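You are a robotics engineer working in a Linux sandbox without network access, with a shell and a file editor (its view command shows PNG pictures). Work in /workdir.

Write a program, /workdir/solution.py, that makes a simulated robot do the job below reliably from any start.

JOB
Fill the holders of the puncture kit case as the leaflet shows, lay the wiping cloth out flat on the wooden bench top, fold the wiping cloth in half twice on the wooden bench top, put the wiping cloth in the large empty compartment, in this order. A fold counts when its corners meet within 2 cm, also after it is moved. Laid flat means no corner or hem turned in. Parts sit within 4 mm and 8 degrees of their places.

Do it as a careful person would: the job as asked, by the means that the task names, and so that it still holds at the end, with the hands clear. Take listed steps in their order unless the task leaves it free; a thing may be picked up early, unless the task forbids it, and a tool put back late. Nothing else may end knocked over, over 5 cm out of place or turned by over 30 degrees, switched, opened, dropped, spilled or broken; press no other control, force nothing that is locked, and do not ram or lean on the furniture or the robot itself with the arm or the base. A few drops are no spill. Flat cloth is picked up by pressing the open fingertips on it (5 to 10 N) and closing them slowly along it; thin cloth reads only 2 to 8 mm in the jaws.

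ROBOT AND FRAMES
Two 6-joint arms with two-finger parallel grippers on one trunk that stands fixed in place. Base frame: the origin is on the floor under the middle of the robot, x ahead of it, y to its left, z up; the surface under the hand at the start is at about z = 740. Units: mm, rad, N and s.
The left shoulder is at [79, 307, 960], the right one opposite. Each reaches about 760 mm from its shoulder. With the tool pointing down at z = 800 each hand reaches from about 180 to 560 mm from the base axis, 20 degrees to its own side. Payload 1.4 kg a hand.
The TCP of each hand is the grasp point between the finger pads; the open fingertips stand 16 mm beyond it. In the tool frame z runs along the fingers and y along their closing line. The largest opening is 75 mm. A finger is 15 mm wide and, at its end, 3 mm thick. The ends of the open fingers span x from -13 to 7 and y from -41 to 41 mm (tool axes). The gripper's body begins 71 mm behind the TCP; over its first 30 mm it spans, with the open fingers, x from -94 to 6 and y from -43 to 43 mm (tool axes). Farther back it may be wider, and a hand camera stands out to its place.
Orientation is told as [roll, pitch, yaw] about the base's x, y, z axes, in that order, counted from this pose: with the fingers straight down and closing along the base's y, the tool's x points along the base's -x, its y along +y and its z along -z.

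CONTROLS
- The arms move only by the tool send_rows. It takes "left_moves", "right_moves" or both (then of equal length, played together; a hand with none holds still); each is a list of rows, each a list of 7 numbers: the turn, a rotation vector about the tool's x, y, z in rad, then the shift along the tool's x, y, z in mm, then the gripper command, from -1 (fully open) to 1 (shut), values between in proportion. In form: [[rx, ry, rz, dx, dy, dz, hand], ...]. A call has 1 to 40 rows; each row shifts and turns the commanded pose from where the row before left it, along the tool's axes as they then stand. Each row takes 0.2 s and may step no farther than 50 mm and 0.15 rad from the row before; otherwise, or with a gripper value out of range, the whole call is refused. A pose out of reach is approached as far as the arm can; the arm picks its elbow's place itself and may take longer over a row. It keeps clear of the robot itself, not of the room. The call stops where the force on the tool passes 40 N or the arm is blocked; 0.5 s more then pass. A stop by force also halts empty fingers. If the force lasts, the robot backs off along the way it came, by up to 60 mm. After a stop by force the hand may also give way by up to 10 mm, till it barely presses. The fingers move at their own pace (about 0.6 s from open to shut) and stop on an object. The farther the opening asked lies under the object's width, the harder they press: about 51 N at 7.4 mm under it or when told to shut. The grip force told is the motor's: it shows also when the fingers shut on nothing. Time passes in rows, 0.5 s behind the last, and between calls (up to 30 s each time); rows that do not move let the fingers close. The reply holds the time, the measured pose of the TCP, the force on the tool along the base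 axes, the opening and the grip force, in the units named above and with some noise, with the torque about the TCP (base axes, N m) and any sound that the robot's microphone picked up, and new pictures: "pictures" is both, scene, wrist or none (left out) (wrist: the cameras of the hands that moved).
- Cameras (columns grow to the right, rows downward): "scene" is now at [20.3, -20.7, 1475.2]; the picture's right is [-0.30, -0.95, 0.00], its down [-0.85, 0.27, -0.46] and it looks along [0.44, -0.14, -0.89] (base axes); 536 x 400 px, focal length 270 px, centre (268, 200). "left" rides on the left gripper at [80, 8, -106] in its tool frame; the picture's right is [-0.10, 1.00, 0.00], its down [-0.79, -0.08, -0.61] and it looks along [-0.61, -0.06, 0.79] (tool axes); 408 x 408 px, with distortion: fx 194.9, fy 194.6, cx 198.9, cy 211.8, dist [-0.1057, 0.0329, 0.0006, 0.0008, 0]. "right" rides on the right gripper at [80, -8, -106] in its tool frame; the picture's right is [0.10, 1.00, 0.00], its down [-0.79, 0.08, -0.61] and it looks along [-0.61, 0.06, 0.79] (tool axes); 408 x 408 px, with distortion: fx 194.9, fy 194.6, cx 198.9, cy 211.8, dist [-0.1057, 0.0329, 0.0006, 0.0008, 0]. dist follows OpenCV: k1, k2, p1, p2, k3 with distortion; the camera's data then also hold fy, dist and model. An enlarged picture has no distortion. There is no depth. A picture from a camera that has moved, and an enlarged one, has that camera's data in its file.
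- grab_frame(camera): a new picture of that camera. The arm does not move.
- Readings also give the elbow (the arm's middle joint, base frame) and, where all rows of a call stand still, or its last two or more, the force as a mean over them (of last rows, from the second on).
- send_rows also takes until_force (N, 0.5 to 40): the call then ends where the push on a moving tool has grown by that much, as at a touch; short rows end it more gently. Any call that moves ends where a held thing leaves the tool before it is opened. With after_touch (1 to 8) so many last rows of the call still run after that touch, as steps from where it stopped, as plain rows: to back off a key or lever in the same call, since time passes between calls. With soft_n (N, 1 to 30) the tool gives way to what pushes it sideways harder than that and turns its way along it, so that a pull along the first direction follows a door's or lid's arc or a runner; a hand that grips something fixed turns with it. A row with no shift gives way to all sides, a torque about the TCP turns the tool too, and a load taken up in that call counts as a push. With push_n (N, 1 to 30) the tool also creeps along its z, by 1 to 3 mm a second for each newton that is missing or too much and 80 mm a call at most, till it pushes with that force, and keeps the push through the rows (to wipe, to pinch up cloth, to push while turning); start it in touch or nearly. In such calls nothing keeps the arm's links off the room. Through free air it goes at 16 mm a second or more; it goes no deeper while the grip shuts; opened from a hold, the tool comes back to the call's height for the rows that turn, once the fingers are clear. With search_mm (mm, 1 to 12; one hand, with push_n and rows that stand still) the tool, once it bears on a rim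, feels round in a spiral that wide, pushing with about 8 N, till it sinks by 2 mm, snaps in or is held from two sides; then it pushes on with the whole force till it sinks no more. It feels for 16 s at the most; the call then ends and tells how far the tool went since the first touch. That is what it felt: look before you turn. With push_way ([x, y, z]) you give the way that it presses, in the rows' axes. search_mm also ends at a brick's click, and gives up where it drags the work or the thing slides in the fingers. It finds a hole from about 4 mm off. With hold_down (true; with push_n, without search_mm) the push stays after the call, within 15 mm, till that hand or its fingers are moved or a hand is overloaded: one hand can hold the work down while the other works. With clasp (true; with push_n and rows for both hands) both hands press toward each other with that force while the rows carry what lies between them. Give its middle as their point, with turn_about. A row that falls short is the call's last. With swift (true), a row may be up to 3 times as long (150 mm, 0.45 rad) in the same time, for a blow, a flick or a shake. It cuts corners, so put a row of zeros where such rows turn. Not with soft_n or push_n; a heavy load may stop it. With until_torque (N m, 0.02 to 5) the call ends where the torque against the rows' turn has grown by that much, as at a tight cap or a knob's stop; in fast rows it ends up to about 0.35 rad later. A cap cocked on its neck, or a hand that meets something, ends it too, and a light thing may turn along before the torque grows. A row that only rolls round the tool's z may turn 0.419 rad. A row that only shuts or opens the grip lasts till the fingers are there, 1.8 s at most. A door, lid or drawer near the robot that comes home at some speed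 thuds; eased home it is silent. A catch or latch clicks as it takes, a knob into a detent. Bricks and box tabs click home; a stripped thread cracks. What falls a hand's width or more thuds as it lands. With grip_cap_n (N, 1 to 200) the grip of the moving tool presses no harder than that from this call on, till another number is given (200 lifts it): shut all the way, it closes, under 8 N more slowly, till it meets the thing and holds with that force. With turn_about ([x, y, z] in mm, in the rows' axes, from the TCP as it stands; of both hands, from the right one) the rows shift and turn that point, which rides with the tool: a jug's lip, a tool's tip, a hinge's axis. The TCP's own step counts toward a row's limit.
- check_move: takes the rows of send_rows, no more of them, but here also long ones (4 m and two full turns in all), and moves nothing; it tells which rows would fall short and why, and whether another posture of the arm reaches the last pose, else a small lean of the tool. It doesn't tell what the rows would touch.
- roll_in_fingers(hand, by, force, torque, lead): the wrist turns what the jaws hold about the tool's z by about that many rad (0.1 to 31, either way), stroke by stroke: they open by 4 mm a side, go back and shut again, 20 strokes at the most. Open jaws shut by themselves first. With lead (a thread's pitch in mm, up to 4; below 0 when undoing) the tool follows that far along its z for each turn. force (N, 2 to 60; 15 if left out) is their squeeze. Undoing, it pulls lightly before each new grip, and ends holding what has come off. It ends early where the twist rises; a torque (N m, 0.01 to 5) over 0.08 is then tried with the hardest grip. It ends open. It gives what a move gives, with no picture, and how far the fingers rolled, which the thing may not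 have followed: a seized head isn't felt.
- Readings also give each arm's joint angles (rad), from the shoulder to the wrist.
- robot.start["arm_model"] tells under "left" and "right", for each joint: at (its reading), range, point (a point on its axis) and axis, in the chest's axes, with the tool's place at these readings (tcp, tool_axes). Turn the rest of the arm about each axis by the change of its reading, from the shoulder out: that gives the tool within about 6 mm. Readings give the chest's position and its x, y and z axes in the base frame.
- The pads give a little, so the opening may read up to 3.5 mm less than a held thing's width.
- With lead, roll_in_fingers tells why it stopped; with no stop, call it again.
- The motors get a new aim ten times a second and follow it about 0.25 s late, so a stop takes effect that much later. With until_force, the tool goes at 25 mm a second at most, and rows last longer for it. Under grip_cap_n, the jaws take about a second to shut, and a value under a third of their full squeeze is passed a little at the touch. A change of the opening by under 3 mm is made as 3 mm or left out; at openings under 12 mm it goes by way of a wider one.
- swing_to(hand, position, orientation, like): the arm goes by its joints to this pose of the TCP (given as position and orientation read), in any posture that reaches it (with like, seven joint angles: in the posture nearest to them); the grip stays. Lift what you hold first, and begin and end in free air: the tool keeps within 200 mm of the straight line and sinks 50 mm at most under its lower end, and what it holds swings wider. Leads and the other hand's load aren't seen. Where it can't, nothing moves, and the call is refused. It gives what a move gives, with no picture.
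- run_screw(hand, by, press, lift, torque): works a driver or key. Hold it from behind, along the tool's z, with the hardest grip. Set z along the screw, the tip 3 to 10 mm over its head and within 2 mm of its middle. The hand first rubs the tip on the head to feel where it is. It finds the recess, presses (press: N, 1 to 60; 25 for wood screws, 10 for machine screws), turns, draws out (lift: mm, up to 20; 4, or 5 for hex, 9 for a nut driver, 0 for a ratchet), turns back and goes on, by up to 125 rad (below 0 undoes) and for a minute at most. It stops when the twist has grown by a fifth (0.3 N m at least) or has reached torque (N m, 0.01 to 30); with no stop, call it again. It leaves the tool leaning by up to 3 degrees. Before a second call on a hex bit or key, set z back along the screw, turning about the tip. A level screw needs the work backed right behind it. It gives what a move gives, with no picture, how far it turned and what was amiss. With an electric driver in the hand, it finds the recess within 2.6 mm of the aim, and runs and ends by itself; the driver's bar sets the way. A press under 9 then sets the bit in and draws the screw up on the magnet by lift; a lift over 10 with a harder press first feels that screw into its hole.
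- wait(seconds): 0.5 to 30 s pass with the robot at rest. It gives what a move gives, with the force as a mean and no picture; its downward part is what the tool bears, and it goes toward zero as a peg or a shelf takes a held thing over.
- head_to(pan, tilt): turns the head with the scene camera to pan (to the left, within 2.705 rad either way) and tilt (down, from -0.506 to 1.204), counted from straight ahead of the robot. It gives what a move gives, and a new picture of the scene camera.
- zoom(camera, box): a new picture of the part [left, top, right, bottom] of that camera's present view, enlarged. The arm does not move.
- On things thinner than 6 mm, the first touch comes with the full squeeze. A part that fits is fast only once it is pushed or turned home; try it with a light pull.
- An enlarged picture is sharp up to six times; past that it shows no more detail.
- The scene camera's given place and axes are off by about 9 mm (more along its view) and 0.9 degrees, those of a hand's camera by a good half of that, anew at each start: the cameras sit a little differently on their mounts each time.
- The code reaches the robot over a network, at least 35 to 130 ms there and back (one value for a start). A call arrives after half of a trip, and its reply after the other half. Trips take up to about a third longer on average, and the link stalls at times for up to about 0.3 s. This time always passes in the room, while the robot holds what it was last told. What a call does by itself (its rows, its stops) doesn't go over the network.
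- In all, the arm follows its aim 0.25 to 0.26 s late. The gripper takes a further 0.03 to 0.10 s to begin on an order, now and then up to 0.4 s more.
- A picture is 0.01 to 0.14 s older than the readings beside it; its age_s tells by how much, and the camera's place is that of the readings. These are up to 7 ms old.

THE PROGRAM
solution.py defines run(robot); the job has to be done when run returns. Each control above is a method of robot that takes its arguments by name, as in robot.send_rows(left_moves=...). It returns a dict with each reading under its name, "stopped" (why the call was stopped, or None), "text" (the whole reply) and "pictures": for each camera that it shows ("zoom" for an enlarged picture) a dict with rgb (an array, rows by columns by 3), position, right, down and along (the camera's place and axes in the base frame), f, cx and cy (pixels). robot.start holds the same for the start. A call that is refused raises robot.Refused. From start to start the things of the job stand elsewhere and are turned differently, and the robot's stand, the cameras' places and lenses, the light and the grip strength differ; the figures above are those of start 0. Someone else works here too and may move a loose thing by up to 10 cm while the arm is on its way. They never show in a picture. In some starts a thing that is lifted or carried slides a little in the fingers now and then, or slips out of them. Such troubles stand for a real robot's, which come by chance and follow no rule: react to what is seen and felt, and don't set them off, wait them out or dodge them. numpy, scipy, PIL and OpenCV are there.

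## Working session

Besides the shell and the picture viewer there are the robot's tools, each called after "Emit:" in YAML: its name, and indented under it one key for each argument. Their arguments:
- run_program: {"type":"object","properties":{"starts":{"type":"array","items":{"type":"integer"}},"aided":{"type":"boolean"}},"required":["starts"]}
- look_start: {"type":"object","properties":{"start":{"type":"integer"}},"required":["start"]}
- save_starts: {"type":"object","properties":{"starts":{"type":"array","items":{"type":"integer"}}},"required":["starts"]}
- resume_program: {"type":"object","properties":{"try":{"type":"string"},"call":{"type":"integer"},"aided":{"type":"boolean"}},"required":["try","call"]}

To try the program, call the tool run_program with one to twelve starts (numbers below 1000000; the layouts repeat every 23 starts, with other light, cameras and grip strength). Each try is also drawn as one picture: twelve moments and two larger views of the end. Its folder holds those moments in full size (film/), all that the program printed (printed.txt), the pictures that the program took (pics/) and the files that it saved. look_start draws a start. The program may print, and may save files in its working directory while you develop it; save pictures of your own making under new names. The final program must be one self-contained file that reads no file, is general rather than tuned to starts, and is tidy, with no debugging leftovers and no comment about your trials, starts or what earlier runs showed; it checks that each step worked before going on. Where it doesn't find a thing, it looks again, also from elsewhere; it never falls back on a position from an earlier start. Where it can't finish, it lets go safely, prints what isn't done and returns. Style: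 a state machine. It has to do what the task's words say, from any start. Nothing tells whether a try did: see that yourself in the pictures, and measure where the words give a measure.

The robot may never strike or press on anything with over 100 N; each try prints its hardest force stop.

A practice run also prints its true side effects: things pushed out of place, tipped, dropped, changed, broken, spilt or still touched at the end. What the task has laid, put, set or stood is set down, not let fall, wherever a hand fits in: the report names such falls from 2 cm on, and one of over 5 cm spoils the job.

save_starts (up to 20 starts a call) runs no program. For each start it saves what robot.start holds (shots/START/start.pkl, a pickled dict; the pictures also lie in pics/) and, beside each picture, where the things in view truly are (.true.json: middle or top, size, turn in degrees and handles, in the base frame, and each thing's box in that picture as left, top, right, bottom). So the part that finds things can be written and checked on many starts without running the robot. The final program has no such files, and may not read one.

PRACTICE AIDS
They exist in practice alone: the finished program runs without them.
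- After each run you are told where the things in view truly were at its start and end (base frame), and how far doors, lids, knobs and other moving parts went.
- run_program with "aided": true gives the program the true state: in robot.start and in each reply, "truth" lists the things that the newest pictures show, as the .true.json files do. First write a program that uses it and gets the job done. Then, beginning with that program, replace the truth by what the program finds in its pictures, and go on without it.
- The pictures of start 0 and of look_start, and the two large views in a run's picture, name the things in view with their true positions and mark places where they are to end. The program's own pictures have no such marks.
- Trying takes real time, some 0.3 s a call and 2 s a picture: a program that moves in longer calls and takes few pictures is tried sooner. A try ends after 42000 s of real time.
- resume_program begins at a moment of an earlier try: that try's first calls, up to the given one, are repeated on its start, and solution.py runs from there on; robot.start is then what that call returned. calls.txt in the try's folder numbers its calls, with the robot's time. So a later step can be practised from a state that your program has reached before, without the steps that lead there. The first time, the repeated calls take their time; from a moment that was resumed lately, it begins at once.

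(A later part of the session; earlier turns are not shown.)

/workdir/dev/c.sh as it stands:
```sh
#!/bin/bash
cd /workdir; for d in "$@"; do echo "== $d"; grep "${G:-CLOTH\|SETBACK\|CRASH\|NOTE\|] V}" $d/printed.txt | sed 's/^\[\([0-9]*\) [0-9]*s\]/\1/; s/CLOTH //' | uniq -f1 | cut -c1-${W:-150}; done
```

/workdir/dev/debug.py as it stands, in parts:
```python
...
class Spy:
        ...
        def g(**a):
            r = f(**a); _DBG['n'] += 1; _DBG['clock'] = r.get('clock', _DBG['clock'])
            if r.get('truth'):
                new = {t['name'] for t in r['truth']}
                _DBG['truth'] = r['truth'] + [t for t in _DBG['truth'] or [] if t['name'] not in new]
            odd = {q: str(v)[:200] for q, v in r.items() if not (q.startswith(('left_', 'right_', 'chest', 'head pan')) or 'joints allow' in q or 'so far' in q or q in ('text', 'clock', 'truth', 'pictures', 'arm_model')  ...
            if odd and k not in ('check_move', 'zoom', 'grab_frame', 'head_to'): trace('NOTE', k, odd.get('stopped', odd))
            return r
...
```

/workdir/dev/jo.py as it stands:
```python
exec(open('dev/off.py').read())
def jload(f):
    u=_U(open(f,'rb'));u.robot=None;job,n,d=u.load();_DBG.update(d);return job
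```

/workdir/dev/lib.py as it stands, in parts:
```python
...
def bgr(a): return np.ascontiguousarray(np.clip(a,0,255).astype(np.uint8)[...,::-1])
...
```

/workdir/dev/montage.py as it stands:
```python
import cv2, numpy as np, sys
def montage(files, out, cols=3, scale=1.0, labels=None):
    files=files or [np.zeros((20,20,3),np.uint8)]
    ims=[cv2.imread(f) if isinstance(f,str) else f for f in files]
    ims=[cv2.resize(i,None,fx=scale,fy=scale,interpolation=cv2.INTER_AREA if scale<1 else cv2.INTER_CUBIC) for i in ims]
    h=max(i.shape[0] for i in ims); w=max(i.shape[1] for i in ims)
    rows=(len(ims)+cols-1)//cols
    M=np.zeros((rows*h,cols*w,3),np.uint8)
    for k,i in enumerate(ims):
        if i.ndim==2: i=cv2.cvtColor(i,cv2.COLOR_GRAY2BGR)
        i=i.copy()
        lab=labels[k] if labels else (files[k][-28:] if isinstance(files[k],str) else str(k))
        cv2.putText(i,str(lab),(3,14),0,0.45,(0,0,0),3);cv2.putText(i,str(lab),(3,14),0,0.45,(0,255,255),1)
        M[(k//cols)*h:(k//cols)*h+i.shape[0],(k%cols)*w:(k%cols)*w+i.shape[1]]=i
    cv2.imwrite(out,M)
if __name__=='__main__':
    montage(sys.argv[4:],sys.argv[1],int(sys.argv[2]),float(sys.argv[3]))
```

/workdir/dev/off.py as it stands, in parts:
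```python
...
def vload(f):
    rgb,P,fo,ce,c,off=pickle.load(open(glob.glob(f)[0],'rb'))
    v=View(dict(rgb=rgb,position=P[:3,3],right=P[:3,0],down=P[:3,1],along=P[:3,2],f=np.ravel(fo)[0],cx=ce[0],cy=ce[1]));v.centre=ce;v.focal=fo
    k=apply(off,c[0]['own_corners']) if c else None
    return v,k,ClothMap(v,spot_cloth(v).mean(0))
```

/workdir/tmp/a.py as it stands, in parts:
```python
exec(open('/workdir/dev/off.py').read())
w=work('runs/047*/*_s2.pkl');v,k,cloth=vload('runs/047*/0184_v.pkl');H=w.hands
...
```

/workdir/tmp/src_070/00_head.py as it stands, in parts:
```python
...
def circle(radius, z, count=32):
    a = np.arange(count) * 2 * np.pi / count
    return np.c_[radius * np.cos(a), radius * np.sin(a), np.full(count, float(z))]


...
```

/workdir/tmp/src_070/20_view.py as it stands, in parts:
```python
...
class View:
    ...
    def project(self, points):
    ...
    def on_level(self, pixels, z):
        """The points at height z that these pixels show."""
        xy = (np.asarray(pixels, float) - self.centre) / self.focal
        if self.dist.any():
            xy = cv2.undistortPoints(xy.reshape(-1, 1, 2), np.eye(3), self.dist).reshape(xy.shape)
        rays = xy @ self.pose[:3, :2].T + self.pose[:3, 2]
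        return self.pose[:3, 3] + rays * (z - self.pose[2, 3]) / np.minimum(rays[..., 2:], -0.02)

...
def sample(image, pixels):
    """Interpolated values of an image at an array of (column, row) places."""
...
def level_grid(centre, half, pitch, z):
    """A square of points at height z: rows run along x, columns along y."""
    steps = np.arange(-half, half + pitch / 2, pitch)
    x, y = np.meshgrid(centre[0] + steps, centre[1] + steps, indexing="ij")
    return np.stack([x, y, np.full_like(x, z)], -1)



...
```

```bash
cd /workdir; W=130 G='CLOTH\|SETBACK\|CRASH\|STATE [fr][oe]\|STATE stow' dev/c.sh runs/078_start{0,1,5,13,17,18,22}
```

```text
== runs/078_start0
426 25 u 14.9 0.31 top 61 
444 45 u 11.5 0.60 top 40 
474 70 u 2.7 0.92 top 24 504 -133 3|491 -407 1|262 -408 8|232 -137 2
474 smooth [74.96 -2.48  0.  ]
487 74 u 0.8 0.97 top 15 567 -134 3|553 -408 1|286 -399 11|296 -129 1
487 STATE fold_once
490 74 u 0.9 0.97 top 15 567 -134 3|553 -408 1|286 -399 11|296 -129 1
508 hang pairs -4 -8 -1|-6 -2 0
510 laid pairs 1 -7 -5|-2 -4 -3
515 STATE fold_twice
520 38 u 11.0 0.50 top 10 
520 pairs 1 -7 -5|-3 -4 -3
530 gripped pairs 2 -6 -4|-2 -4 -3
536 laid gap 20 -5 8 3|3 -7 8|9 -5 10|-7 4 1
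540 STATE stow
544 20 u 16.2 0.28 top 20 
544 gap 21 -5 8 3|3 -7 8|9 -5 10|-7 4 1
554 gripped gap 19 -4 8 3|4 -6 9|6 -6 11|-6 4 1
560 STATE restore
572 20 u 16.4 0.26 top 36 
572 gap 26 -11 -3 8|4 1 15|12 5 18|-6 -2 5
== runs/078_start1
250 SETBACK a move was stopped: stopped in row 2 (left hand): the held thing left the tool; the commanded pose is now the measured
433 SETBACK the case is not where it was seen
535 25 u 14.7 0.32 top 67 
554 49 u 10.5 0.64 top 36 
590 57 u 5.4 0.77 top 33 
628 68 u 2.3 0.90 top 22 566 39 1|580 -214 1|338 -246 11|324 26 1
628 smooth [-74.85  -4.8    0.  ]
642 74 u 1.0 0.98 top 11 531 39 1|537 -224 1|276 -249 11|261 23 1
642 STATE fold_once
645 74 u 1.0 0.98 top 11 531 39 1|537 -224 1|276 -249 11|261 23 1
666 hang pairs -18 -24 7|-1 -13 -3
668 laid pairs -13 -24 0|3 -13 -1
673 STATE fold_twice
678 38 u 11.1 0.51 top 16 
678 pairs -13 -24 -1|3 -13 0
689 gripped pairs -2 -18 -6|3 -12 -1
695 laid gap 48 5 7 4|-5 -25 14|-11 23 7|10 -6 5
699 STATE stow
703 19 u 16.4 0.26 top 28 
703 gap 43 5 9 5|-5 -24 14|-10 19 10|9 -5 6
713 gripped gap 42 6 9 4|-7 -23 14|-8 19 10|9 -5 4
719 STATE restore
731 18 u 16.8 0.26 top 30 
731 gap 35 -4 12 9|8 -20 18|-12 5 17|8 4 9
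== runs/078_start5
408 21 u 16.1 0.28 top 52 
433 44 u 11.4 0.57 top 43 
463 73 u 1.0 0.97 top 12 498 -8 3|494 -278 1|237 -284 3|228 -14 4
463 smooth [75.    0.54 -0.  ]
476 74 u 0.9 0.99 top 11 560 -2 2|560 -272 1|300 -284 2|288 -13 4
476 STATE fold_once
479 74 u 1.0 0.99 top 11 560 -2 2|560 -272 1|300 -284 2|288 -13 4
499 hang pairs -1 -13 1|-13 -3 -2
501 laid pairs -3 -7 -1|-3 -3 -4
506 STATE fold_twice
511 38 u 11.0 0.52 top 13 
511 pairs -2 -7 -1|-3 -2 -4
521 gripped pairs -2 -8 -1|-3 -2 -5
527 laid gap 28 -8 10 3|10 -13 3|8 -2 3|-9 5 1
531 STATE stow
535 20 u 16.2 0.27 top 22 
535 gap 28 -8 10 4|10 -12 5|8 -4 6|-10 5 1
545 gripped gap 28 -7 12 4|9 -13 5|6 -6 6|-8 7 1
550 STATE restore
563 20 u 16.2 0.26 top 33 
563 gap 30 -14 -6 8|14 6 10|10 4 11|-10 -4 5
== runs/078_start13
241 SETBACK the patch tin is not where it was seen
408 26 u 14.5 0.32 top 54 
426 49 u 8.8 0.66 top 37 
455 69 u 1.8 0.92 top 22 453 42 2|494 -230 1|248 -273 11|208 -8 2
455 smooth [74.03 12.   -0.  ]
468 72 u 1.2 0.96 top 19 507 50 1|543 -219 1|288 -257 10|246 4 2
468 smooth [74.28 10.39 -0.  ]
481 72 u 1.3 0.96 top 19 566 60 2|593 -211 1|336 -241 9|302 23 2
519 70 u 1.7 0.93 top 19 571 -4 1|587 -265 1|331 -290 6|317 -16 2
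519 smooth [-74.88  -4.23   0.  ]
532 74 u 1.0 0.98 top 11 526 -5 1|535 -273 1|269 -291 6|259 -18 2
532 STATE fold_once
535 74 u 1.0 0.98 top 11 526 -5 1|535 -273 1|269 -291 6|259 -18 2
554 hang pairs -6 -20 31|-16 -9 -4
556 laid pairs -34 -18 3|1 -19 0
561 STATE fold_twice
566 38 u 10.9 0.52 top 14 
566 pairs -34 -18 3|0 -18 0
576 gripped pairs -33 -18 2|-1 -18 0
582 laid gap 51 -11 19 3|24 -18 7|-2 0 9|-11 -2 1
586 STATE stow
590 20 u 16.1 0.29 top 28 
590 gap 51 -11 20 3|24 -18 7|-2 0 10|-11 -1 1
602 gripped gap 51 -11 19 3|25 -18 7|-3 0 10|-11 -2 1
608 STATE restore
621 21 u 15.9 0.28 top 34 
621 gap 52 -20 -7 8|20 17 32|1 -6 19|0 -3 5
== runs/078_start17
404 23 u 15.2 0.27 top 72 
414 SETBACK the cloth slipped from the fingers
419 46 u 10.2 0.62 top 41 
450 74 u 0.6 0.98 top 10 495 0 3|508 -273 3|239 -293 4|225 -26 2
450 STATE fold_once
453 74 u 0.7 0.98 top 10 495 0 3|508 -273 3|239 -293 4|225 -26 2
472 hang pairs -16 -8 -5|-32 -9 -3
474 laid pairs 2 -8 -1|-1 -3 -4
479 STATE fold_twice
484 38 u 10.9 0.52 top 9 
484 pairs 3 -7 -1|0 -3 -4
495 gripped pairs 3 -7 -1|0 -3 -5
501 laid gap 16 -6 4 3|5 -4 4|9 -1 4|-7 1 1
505 STATE stow
509 20 u 16.2 0.27 top 20 
509 gap 16 -6 5 3|5 -4 4|9 -2 4|-7 2 1
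519 gripped gap 15 -5 6 3|5 -4 4|6 -5 5|-6 2 1
525 STATE restore
538 20 u 16.3 0.26 top 24 
538 gap 19 -8 0 7|2 0 10|11 -1 12|-5 2 5
== runs/078_start18
118 SETBACK the tyre lever is not where it was seen
528 22 u 15.7 0.30 top 54 
553 34 u 12.7 0.46 top 42 
571 22 u 15.6 0.30 top 55 
601 61 u 4.3 0.81 top 27 
638 72 u 1.8 0.94 top 15 566 -130 1|537 -391 1|293 -395 4|305 -120 2
638 smooth [-74.9   3.8   0. ]
641 SETBACK the cloth is not where it was seen
645 72 u 1.9 0.94 top 15 566 -130 1|537 -391 1|293 -395 4|305 -120 2
645 smooth [-74.9   3.9   0. ]
648 SETBACK the cloth is not where it was seen
652 72 u 1.9 0.94 top 15 566 -130 1|537 -391 1|293 -395 4|305 -120 2
684 74 u 1.1 0.97 top 12 498 -117 1|497 -387 2|234 -394 9|229 -128 2
684 STATE fold_once
687 74 u 1.1 0.97 top 12 498 -117 1|497 -387 2|234 -394 9|229 -128 2
706 hang pairs -11 -9 -2|-47 -9 -10
708 laid pairs -2 -8 -4|1 -4 -2
713 STATE fold_twice
718 38 u 11.0 0.50 top 14 
718 pairs -3 -9 -4|1 -3 -2
729 gripped pairs -3 -8 -4|1 -3 -3
735 laid gap 18 -6 -2 1|3 3 7|6 6 11|-3 -6 1
739 STATE stow
743 20 u 16.1 0.27 top 18 
743 gap 19 -7 -1 2|3 4 7|8 3 13|-4 -5 1
755 gripped gap 16 -6 -1 2|4 4 7|7 3 11|-4 -5 1
761 STATE restore
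784 19 u 16.6 0.27 top 25 
784 gap 17 -6 -2 6|4 3 13|6 1 19|-3 -2 5
== runs/078_start22
358 24 u 15.2 0.30 top 48 
385 48 u 11.0 0.65 top 38 
416 73 u 1.0 0.96 top 14 503 136 3|500 -137 1|241 -140 6|230 122 3
416 STATE fold_once
419 73 u 1.0 0.96 top 14 503 136 3|500 -137 1|241 -140 6|230 122 3
438 hang pairs -31 -24 7|-11 -8 -4
440 laid pairs -13 -29 4|3 -10 -5
445 STATE fold_twice
450 38 u 11.0 0.51 top 13 
450 pairs -13 -18 2|3 -10 -4
460 gripped pairs -10 -16 1|2 -11 -4
466 laid gap 11 -3 6 3|1 -1 7|3 -2 8|-1 -4 1
470 STATE stow
474 19 u 16.5 0.26 top 17 
474 gap 11 -3 6 3|1 -1 7|3 -2 8|-1 -4 1
484 gripped gap 12 -2 7 3|2 0 8|0 -4 8|0 -3 1
490 STATE restore
503 20 u 16.3 0.27 top 25 
503 gap 21 -8 2 9|-3 -3 15|11 -3 15|0 3 7
```

```bash
cd /workdir && W=130 G='CLOTH\|SETBACK\|CRASH\|STATE [fr][oe]\|STATE stow' dev/c.sh runs/078_start{6,10,14,19,21}; cat dev/mont.py
```

```text
== runs/078_start6
389 SETBACK the case is not where it was seen
469 25 u 14.9 0.32 top 64 
494 39 u 10.7 0.53 top 41 
513 35 u 13.9 0.50 top 36 
532 25 u 14.8 0.34 top 27 
566 35 u 14.7 0.47 top 27 
596 38 u 10.9 0.51 top 29 
627 38 u 11.1 0.50 top 34 
658 38 u 11.7 0.51 top 25 
689 38 u 11.7 0.51 top 26 
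722 40 u 12.0 0.54 top 27 
== runs/078_start10
227 SETBACK a move was stopped: stopped in row 8 (right hand): the held thing left the tool; the commanded pose is now the measure
446 23 u 15.5 0.27 top 69 
464 39 u 10.8 0.52 top 41 
483 29 u 13.6 0.41 top 45 
502 37 u 11.7 0.50 top 44 
532 48 u 9.3 0.65 top 24 
568 62 u 3.9 0.81 top 28 
612 69 u 2.5 0.92 top 18 469 -54 18|484 -319 2|252 -330 1|221 -80 2
612 smooth [74.98  1.81 -0.  ]
625 73 u 1.3 0.96 top 18 530 -48 18|548 -313 3|295 -323 1|277 -59 4
625 smooth [74.95  2.67 -0.  ]
638 73 u 1.2 0.95 top 18 598 -41 18|617 -306 3|363 -316 1|346 -52 4
669 68 u 2.2 0.90 top 15 566 -66 11|573 -320 1|307 -321 1|332 -53 2
669 smooth [-74.71   6.64   0.  ]
== runs/078_start14
164 SETBACK a move was stopped: stopped in row 1 (right hand): the held thing left the tool; the commanded pose is now the measure
459 21 u 16.0 0.27 top 52 
478 42 u 9.7 0.55 top 38 
508 54 u 6.3 0.71 top 26 
538 61 u 4.4 0.81 top 31 
569 60 u 5.0 0.80 top 29 
606 62 u 3.9 0.84 top 18 
636 72 u 2.0 0.94 top 11 498 35 2|479 -223 1|235 -238 9|229 28 2
636 smooth [74.88 -4.2   0.  ]
649 73 u 2.1 0.96 top 15 564 36 2|533 -214 9|295 -233 11|296 38 2
649 smooth [74.61 -7.66  0.  ]
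662 73 u 2.2 0.95 top 15 632 35 2|600 -214 9|364 -232 11|364 39 2
692 71 u 2.0 0.95 top 16 495 41 2|481 -217 1|241 -234 7|226 28 2
692 smooth [74.95 -2.75  0.  ]
== runs/078_start19
214 SETBACK a move was stopped: stopped in row 2 (right hand): the held thing left the tool; the commanded pose is now the measure
427 24 u 15.1 0.30 top 71 
449 45 u 9.0 0.60 top 40 
480 66 u 2.8 0.87 top 24 501 -24 3|487 -251 9|263 -299 1|229 -31 1
480 smooth [-1.23 38.22  0.  ]
494 72 u 1.7 0.94 top 21 504 0 3|490 -238 9|235 -275 2|230 -2 1
494 smooth [-0.11 11.53  0.  ]
507 72 u 1.6 0.96 top 23 504 2 3|489 -235 10|233 -271 2|230 1 1
537 68 u 2.6 0.90 top 24 503 -34 4|467 -291 1|235 -293 4|228 -29 2
537 smooth [74.76 -6.01  0.  ]
550 74 u 1.5 0.98 top 13 566 -34 4|532 -295 1|289 -292 9|294 -19 2
550 smooth [74.79 -5.65  0.  ]
563 74 u 1.5 0.98 top 13 635 -38 4|602 -298 1|359 -296 9|362 -23 2
593 67 u 2.4 0.90 top 26 505 -23 4|480 -285 1|253 -290 3|231 -26 2
593 smooth [74.95 -2.72  0.  ]
606 74 u 1.6 0.99 top 11 569 -22 4|546 -285 1|299 -290 2|296 -17 1
606 smooth [74.77 -5.85  0.  ]
== runs/078_start21
79 SETBACK the case did not slide into place
345 SETBACK the patch tin does not sit in its holder
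453 SETBACK the case is not where it was seen
522 20 u 16.2 0.26 top 63 
539 47 u 8.5 0.63 top 39 
560 SETBACK the fingers did not get hold of the cloth
571 48 u 8.0 0.65 top 34 
602 72 u 1.2 0.96 top 15 503 -67 3|486 -329 1|241 -340 8|230 -70 1
602 smooth [74.99 -1.35  0.  ]
615 74 u 1.3 0.97 top 14 567 -64 3|547 -325 1|297 -338 7|294 -68 1
615 smooth [74.98 -1.73  0.  ]
630 74 u 1.3 0.97 top 14 633 -62 3|616 -323 1|366 -337 7|360 -67 1
662 72 u 1.3 0.95 top 17 502 -68 3|489 -339 1|240 -344 7|230 -73 2
662 smooth [74.98 -1.56  0.  ]
677 74 u 1.3 0.97 top 14 570 -66 3|546 -331 1|292 -335 7|297 -63 2
677 smooth [74.95 -2.87  0.  ]
690 74 u 1.4 0.97 top 14 638 -64 3|615 -326 1|364 -335 7|365 -63 2
720 66 u 2.8 0.88 top 23 499 -72 3|473 -342 1|258 -333 1|227 -75 1
720 smooth [74.78 -5.68  0.  ]
import sys,cv2,numpy as np,glob
# mont.py size cols crop files...
size,cols=int(sys.argv[1]),int(sys.argv[2]);crop=eval(sys.argv[3]);ims=[]
for f in sys.argv[4:]:
    im=cv2.imread(f)
    if crop: im=im[crop[1]:crop[3],crop[0]:crop[2]]
    im=cv2.resize(im,(size,size),interpolation=cv2.INTER_CUBIC)
    t=f.split('start')[-1].replace('/pics','')[:-4]
    cv2.putText(im,t,(3,14),0,0.45,(0,0,0),3);cv2.putText(im,t,(3,14),0,0.45,(0,255,255),1);ims.append(im)
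while len(ims)%cols: ims.append(0*ims[0])
cv2.imwrite('tmp/m.png',np.vstack([np.hstack(ims[i:i+cols]) for i in range(0,len(ims),cols)]))
```

```bash
cd /workdir && python3 dev/mont.py 380 4 None runs/078_start0/0490_top.jpg runs/078_start1/0645_top.jpg runs/078_start5/0479_top.jpg runs/078_start13/0535_top.jpg runs/078_start17/0453_top.jpg runs/078_start18/0687_top.jpg runs/078_start22/0419_top.jpg runs/078_start10/0638_top.jpg runs/078_start14/0662_top.jpg runs/078_start19/0563_top.jpg runs/078_start21/0630_top.jpg runs/078_start6/0627_top.jpg
```

```text
(no output)
```

View /workdir/tmp/m.png

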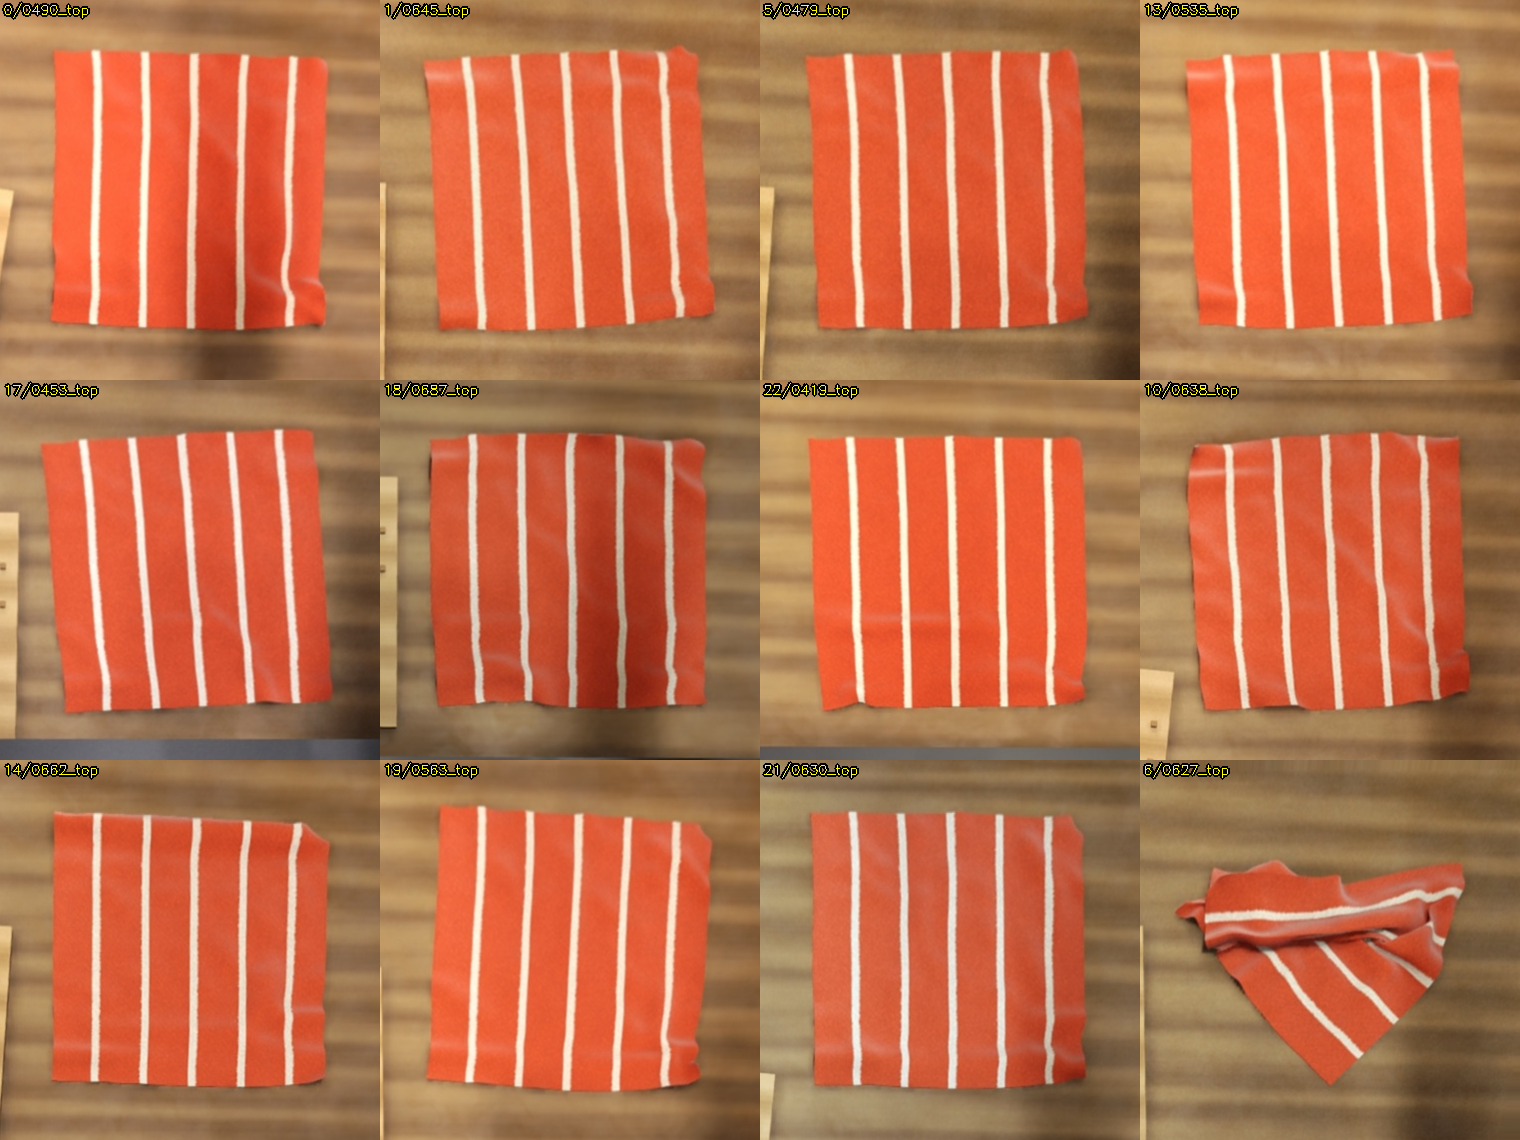

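```bash
cd /workdir && cat dev/off.py; cat > dev/st.py <<'E'
# st.py size cols half v.pkl...: top views with true corners marked
exec(open('/workdir/dev/off.py').read())
size,cols,half=map(int,sys.argv[1:4]);ims=[];L=[]
for f in sys.argv[4:]:
    v,k,m=vload(f);c=(m.points.min(0)+m.points.max(0))/2;g=level_grid(c,half,2*half/size,742)[:size,:size]
    im=bgr(sample(v.rgb,v.project(g))[::-1,::-1])
    if k is not None:
        for i,p in enumerate(k):
            p=v.on_level(v.project(p),742);q=size-1-((p-g[0,0])*size/2/half).astype(int);cv2.circle(im,(int(q[1]),int(q[0])),2,(0,255,0),-1);cv2.putText(im,str(i),(int(q[1])+4,int(q[0])),0,.45,(255,255,0),1)
    ims.append(im);L.append(f.split('start')[1][:-6])
montage(ims,'/workdir/tmp/m.png',cols,1,L)
E
F=""; for n in 1 2 3; do for s in 0 17 19 21 22; do F="$F $(ls runs/078_start$s/*_v.pkl | sed -n ${n}p)"; done; done; python3 dev/st.py 320 5 175 $F
```

```text
exec(open('/workdir/dev/lib.py').read())
class R(Rig):
    def __init__(s,st):
        s.calibration=Calibration.__new__(Calibration);s.calibration.__dict__.update(st['cal']);s.jaws=dict(st['jaws'])
def work(f):
    st=pickle.load(open(glob.glob(f)[0],'rb'));w=ClothWork.__new__(ClothWork);w.rig=R(st);w.hands=ClothHands(w.rig);w.y=st['yc'];w.folding_place=np.array([375,min(w.y+43,-40),740.]);return w
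def vload(f):
    rgb,P,fo,ce,c,off=pickle.load(open(glob.glob(f)[0],'rb'))
    v=View(dict(rgb=rgb,position=P[:3,3],right=P[:3,0],down=P[:3,1],along=P[:3,2],f=np.ravel(fo)[0],cx=ce[0],cy=ce[1]));v.centre=ce;v.focal=fo
    k=apply(off,c[0]['own_corners']) if c else None
    return v,k,ClothMap(v,spot_cloth(v).mean(0))
```

View /workdir/tmp/m.png

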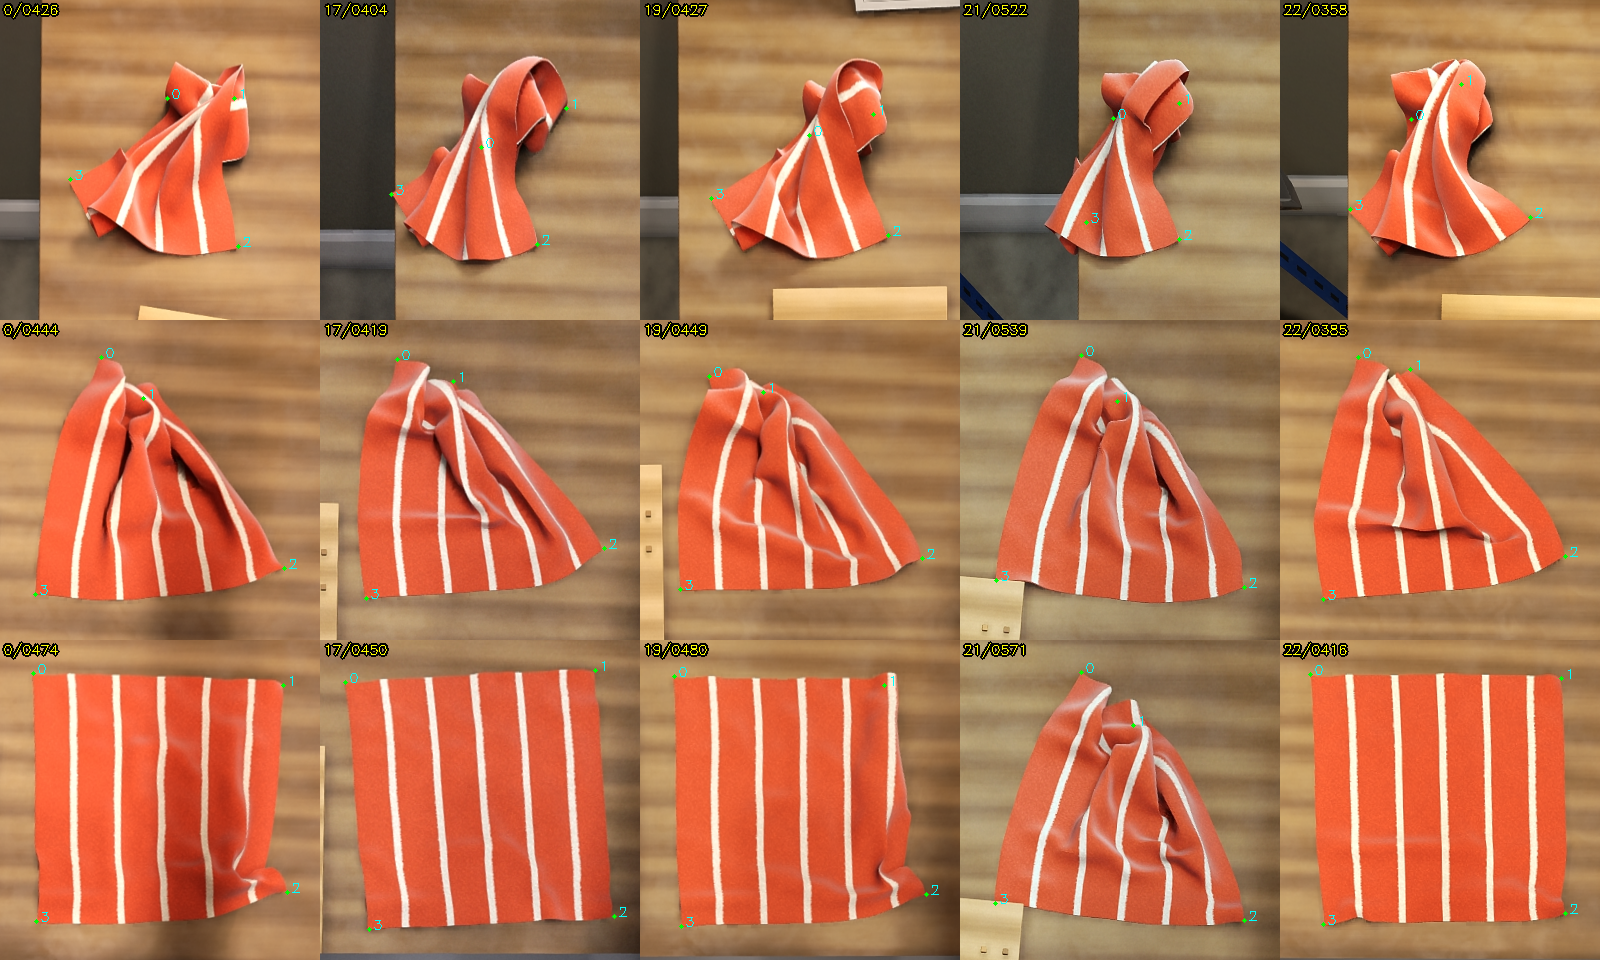

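```bash
cd /workdir && for s in 0 19 17 22 5 13; do echo == $s; grep "pinch\|HELD" runs/078_start$s/printed.txt | head -4 | cut -c1-120; done; F=""; for s in 0 19 17 22; do a=$(ls runs/078_start$s/*_v.pkl | sed -n 2p | sed 's/.*\/0*//; s/_v.pkl//'); F="$F $(for f in runs/078_start$s/*_hand.jpg; do n=$(basename $f | sed 's/^0*//; s/_hand.jpg//'); [ $n -gt $a ] && echo $f; done | head -6)"; done; python3 dev/mont.py 250 6 None $F
```

```text
== 0
[435 667s] pinch right 0.14 0.4 1.8
[458 704s] pinch left -1.47 0.4 2.2
[458 704s] pinch right -1.47 0.0 2.2
[463 711s] HELD [('left', 2.2, [11, 2, -13]), ('right', 2.2, [-6, -39, 4])]
== 19
[440 650s] pinch left -0.43 0.16 1.4
[464 696s] pinch left -1.44 0.24 2.2
[464 696s] pinch right -1.44 -0.16 2.2
[469 703s] HELD [('left', 2.2, [3, 10, -15]), ('right', 2.2, [-3, -33, 5])]
== 17
[413 622s] pinch left -0.47 0.16 1.4
[434 660s] pinch left -1.37 0.24 2.1
[434 660s] pinch right -1.37 -0.16 7.0
[439 668s] HELD [('left', 2.1, [6, 8, -13]), ('right', 7.0, [-4, -22, 8])]
== 22
[370 552s] pinch left -0.06 0.16 0.0
[376 565s] pinch left -0.06 0.16 2.5
[400 602s] pinch left -1.39 0.24 1.9
[400 602s] pinch right 1.75 0.16 2.2
== 5
[418 617s] pinch left -0.09 0.08 0.0
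[424 630s] pinch left -0.09 0.08 2.1
[447 666s] pinch left -1.5 0.24 2.0
[447 666s] pinch right -1.5 -0.08 2.2
== 13
[417 654s] pinch left -0.27 0.48 1.9
[439 694s] pinch left -1.51 0.24 2.7
[439 694s] pinch right -1.51 -0.16 1.9
[444 701s] HELD [('left', 2.7, [4, 7, -13]), ('right', 1.9, [-14, -31, 0])]
```

View /workdir/tmp/m.png

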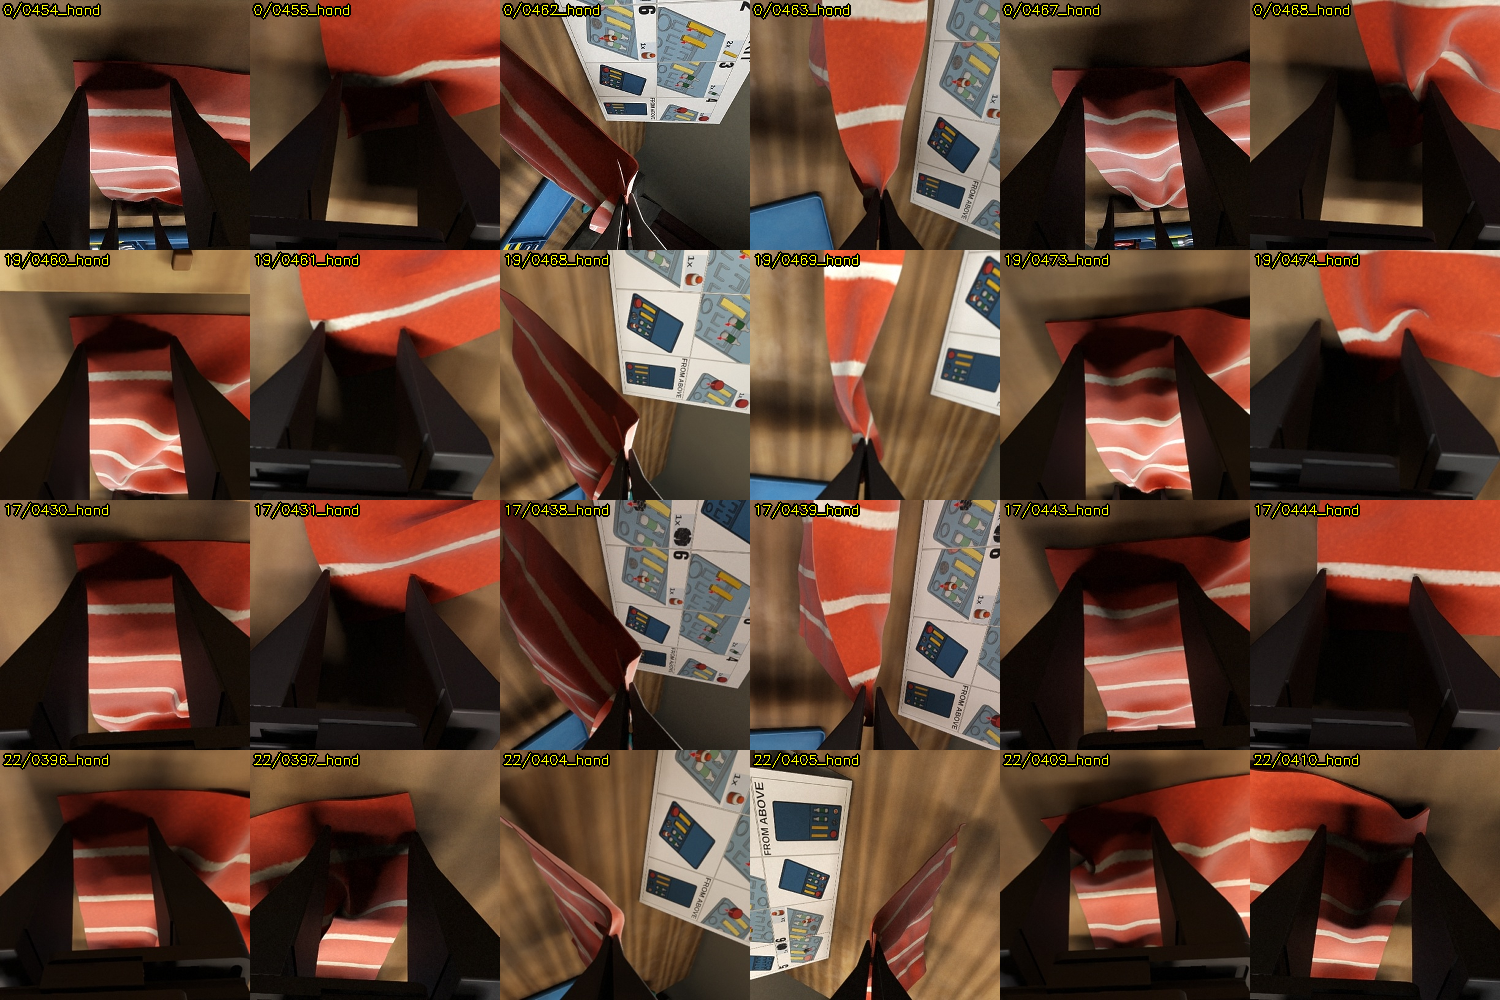

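```bash
cd /workdir && sed -n '/^def bearing/,$p' src/10_arm.py; grep -n "^TIPS\|^FINGERTIP\|^CAMERA\|^PARKED" src/*.py; sed -n 1,22p src/00_head.py; grep "^def " src/00_head.py
```

```text
def bearing(hand, point):
    return heading(np.asarray(point)[:2] - ARM_BASE[hand][:2])


def tool_pose(point, yaw, tilt=0.0, toward=None):
    """Fingers down and turned by yaw, then tilted so that they point toward a heading."""
    lean = rot(rot(EZ * (yaw if toward is None else toward)) @ EY * -tilt)
    return pose(lean @ rot(EZ * yaw) @ DOWN, point)


def tips_pose(point, yaw, tilt, sway=0.0):
    """The lowest edge of the shut fingertips at a point; sway leans them along their closing line."""
    R = rot(rot(EZ * yaw) @ EX * sway) @ tool_pose(point, yaw, tilt)[:3, :3]
    return pose(R, point - R @ TIPS + EZ * 5.5 * abs(R[2, 0]))


def finger_solids(opening):
    return [(solid + EY * opening / 2) * [1, side, 1] for solid in FINGER for side in (-1, 1)]


def hand_clearance(T, opening, points):
    """About how far some points stay from a gripper and its camera, up to 30 mm."""
    local = apply(inverse(T), points)
    x, y, z = local.T
    half = np.maximum(opening / 2 + np.interp(z, (-68, -17, 16), (32, 10.5, 3.2)), 50 * (z < -62))
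    back = np.interp(z, (-66, -60, -17, 16), (-94, -74, -38, -4))
    body = np.max([np.abs(y) - half, x - 7, 0.7 * (back - x), z - 16], 0)
    return np.minimum(body, np.linalg.norm(local - CAMERA + EZ * 12, axis=1) - 28).min(initial=30)


PARKED = {hand: tool_pose([270, 320 * side, 1130], 0.1 * side, 0.6) for hand, side in SIDE.items()}

src/10_arm.py:15:CAMERA = np.array([80.0, 0.0, -106.0])
src/10_arm.py:16:FINGERTIP = np.array([7.0, 1.7, 15.5])  # in the tool frame, y counted from the pad
src/10_arm.py:17:TIPS = np.array([1.5, 0.0, 16.0])  # between the ends of the fingers
src/10_arm.py:139:PARKED = {hand: tool_pose([270, 320 * side, 1130], 0.1 * side, 0.6) for hand, side in SIDE.items()}
"""Pack a puncture kit: fill the holders, then spread, fold and stow the wiping cloth.

Lengths are in mm and angles in rad. A pose is a 4 x 4 matrix in the base frame.
"""
from collections import Counter, namedtuple
from copy import copy
from functools import cached_property
from itertools import chain, islice, product
from operator import itemgetter

import cv2
import numpy as np
from scipy import ndimage
from scipy.spatial import ConvexHull, cKDTree
from scipy.spatial.transform import Rotation

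HANDS = ("left", "right")
BENCH_Z = 740.0
EX, EY, EZ = np.eye(3)
by_first = itemgetter(0)


def unit(v):
def wrap(angle):
def heading(v):
def level(angle):
def at_height(point, z):
def rot(v):
def rotvec(R):
def turn_between(a, b):
def pose(R, p):
def inverse(T):
def apply(T, points):
def shifted(T, by):
def turned_about(T, turn, point):
def stepped(T, step):
def step_between(A, B):
def circle(radius, z, count=32):
def rectangle(half):
def outside(T, half, points):
```

```bash
cd /workdir && sed -n '/^def pressing/,/^def [a-oq-z]/p' src/10_arm.py | head -24; sed -n '/^def over_bench/,/^$/p' src/10_arm.py; cat dev/fake.py; sed -n '/^def survey/,/^def /p' dev/lib.py
```

```text
def pressing(hand, T, force, aside=0.0):
    """The pose to aim at so that the soft arm, held up at T, presses down with that force, and aside with another."""
    q = joints(hand, T)
    frames = link_frames(hand, q)
    torques = [f[:3, :3] @ axis @ np.cross(apply(T, TIPS) - f[:3, 3], aside - EZ * force)
               for f, axis in zip(frames, JOINT_AXES)]
    return link_frames(hand, q + torques / JOINT_STIFFNESS)[-1] @ inverse(frames[-1]) @ T


def bearing(hand, point):
def over_bench(T):
    """How far the gripper's body and its camera stay over the bench."""
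    heights = (hand_balls(T, 0.0)[..., 2] - HAND_BALLS[:, 3])[:, HAND_BALLS[:, 2] < -40]
    return heights.min() - BENCH_Z

exec(open('dev/jo.py').read())
class Fake:
    class Refused(Exception): pass
    def __init__(s,rig): s.rig=rig;s.T={h:rig.reading(h) for h in HANDS};s.w={h:rig.width(h) for h in HANDS};s.reset();rig.aim=dict(s.T)
    def reset(s): s.m={'left':9,'right':9,'gap':999,'low':999};s.log=[]
    def wait(s,**k): return s.rep()
    def rep(s):
        r=dict(stopped=None,clock=0)
        for h in HANDS:
            r.update({h+'_position':s.T[h][:3,3],h+'_orientation':Rotation.from_matrix(s.T[h][:3,:3]@DOWN).as_euler('xyz'),h+'_grip_width':max(s.w[h],3.8),h+'_wrist_force':[0,0,0]})
        return r
    def send_rows(s,**k):
        n=max(len(k.get(h+'_moves',[])) for h in HANDS);m=9
        for i in range(n):
            for h in HANDS:
                if h+'_moves' in k:
                    r=np.array(k[h+'_moves'][i]);assert np.linalg.norm(r[:3])<0.15 and np.linalg.norm(r[3:6])<50
                    s.T[h]=stepped(s.T[h],r[:6]);s.w[h]=(1-r[6])*37.5;m=min(m,reach_margin(h,s.T[h]));s.m[h]=min(s.m[h],round(reach_margin(h,s.T[h]),2))
                    s.m['low']=min(s.m['low'],int((hand_balls(s.rig.calibration.tool(h,s.T[h]),s.w[h])[...,2]-HAND_BALLS[:,3])[:,np.r_[0:21,28:35]].min()-740))
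            if i%3==0: s.m['gap']=min(s.m['gap'],int(arms_gap(s.T['left'],s.T['right'])))
        s.log.append(round(m,2))
        return s.rep()
def rect(c,yaw,half):
    m=ClothMap.__new__(ClothMap);m.grid=level_grid(np.round(c[:2]),300,1.0,742.);m.mask=m.red=outside(pose(rot(EZ*yaw),at_height(c,742)),half,m.grid)<0;m.points=m.grid[m.mask];m.area=len(m.points);return m
def fake(f):
    job=jload(glob.glob(f)[0]);r=job.rig;r.robot=Fake(r);r.look=lambda *a:None
    ClothMap.shift_in=lambda *a:np.zeros(3)
    for n in ('trace_hang','trace_hand','trace_state','sn','tc'): globals()[n]=lambda *a:None
    globals()['trace']=lambda *a,level=1:level==1 and V.get('loud') and print(*a)
    def look(): r.park(*HANDS);return job.seen.pop(0) if len(job.seen)>1 else job.seen[0]
    job.cloth.look=look
    return job
def survey(s):
    d=glob.glob(f'/workdir/runs/02[12]_start{s}')[0];S={}
    def ld(f):
        v,(e,c)=loadview(f);v.clear=c.astype(np.float32);return v,e
    S['scene'],(tr,S['off'],S['case'])=ld(glob.glob(d+'/*_scene.pkl')[0]);S['truth']=tr
    for k in ('heap','board'): S[k]=ld(glob.glob(d+f'/*_{k}.pkl')[0])[0]
    S['parts']=[ld(f) for f in sorted(glob.glob(d+'/*_part.pkl'))]
    S['get']=lambda n:[t for t in tr if t['name']==n]
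    return S
```

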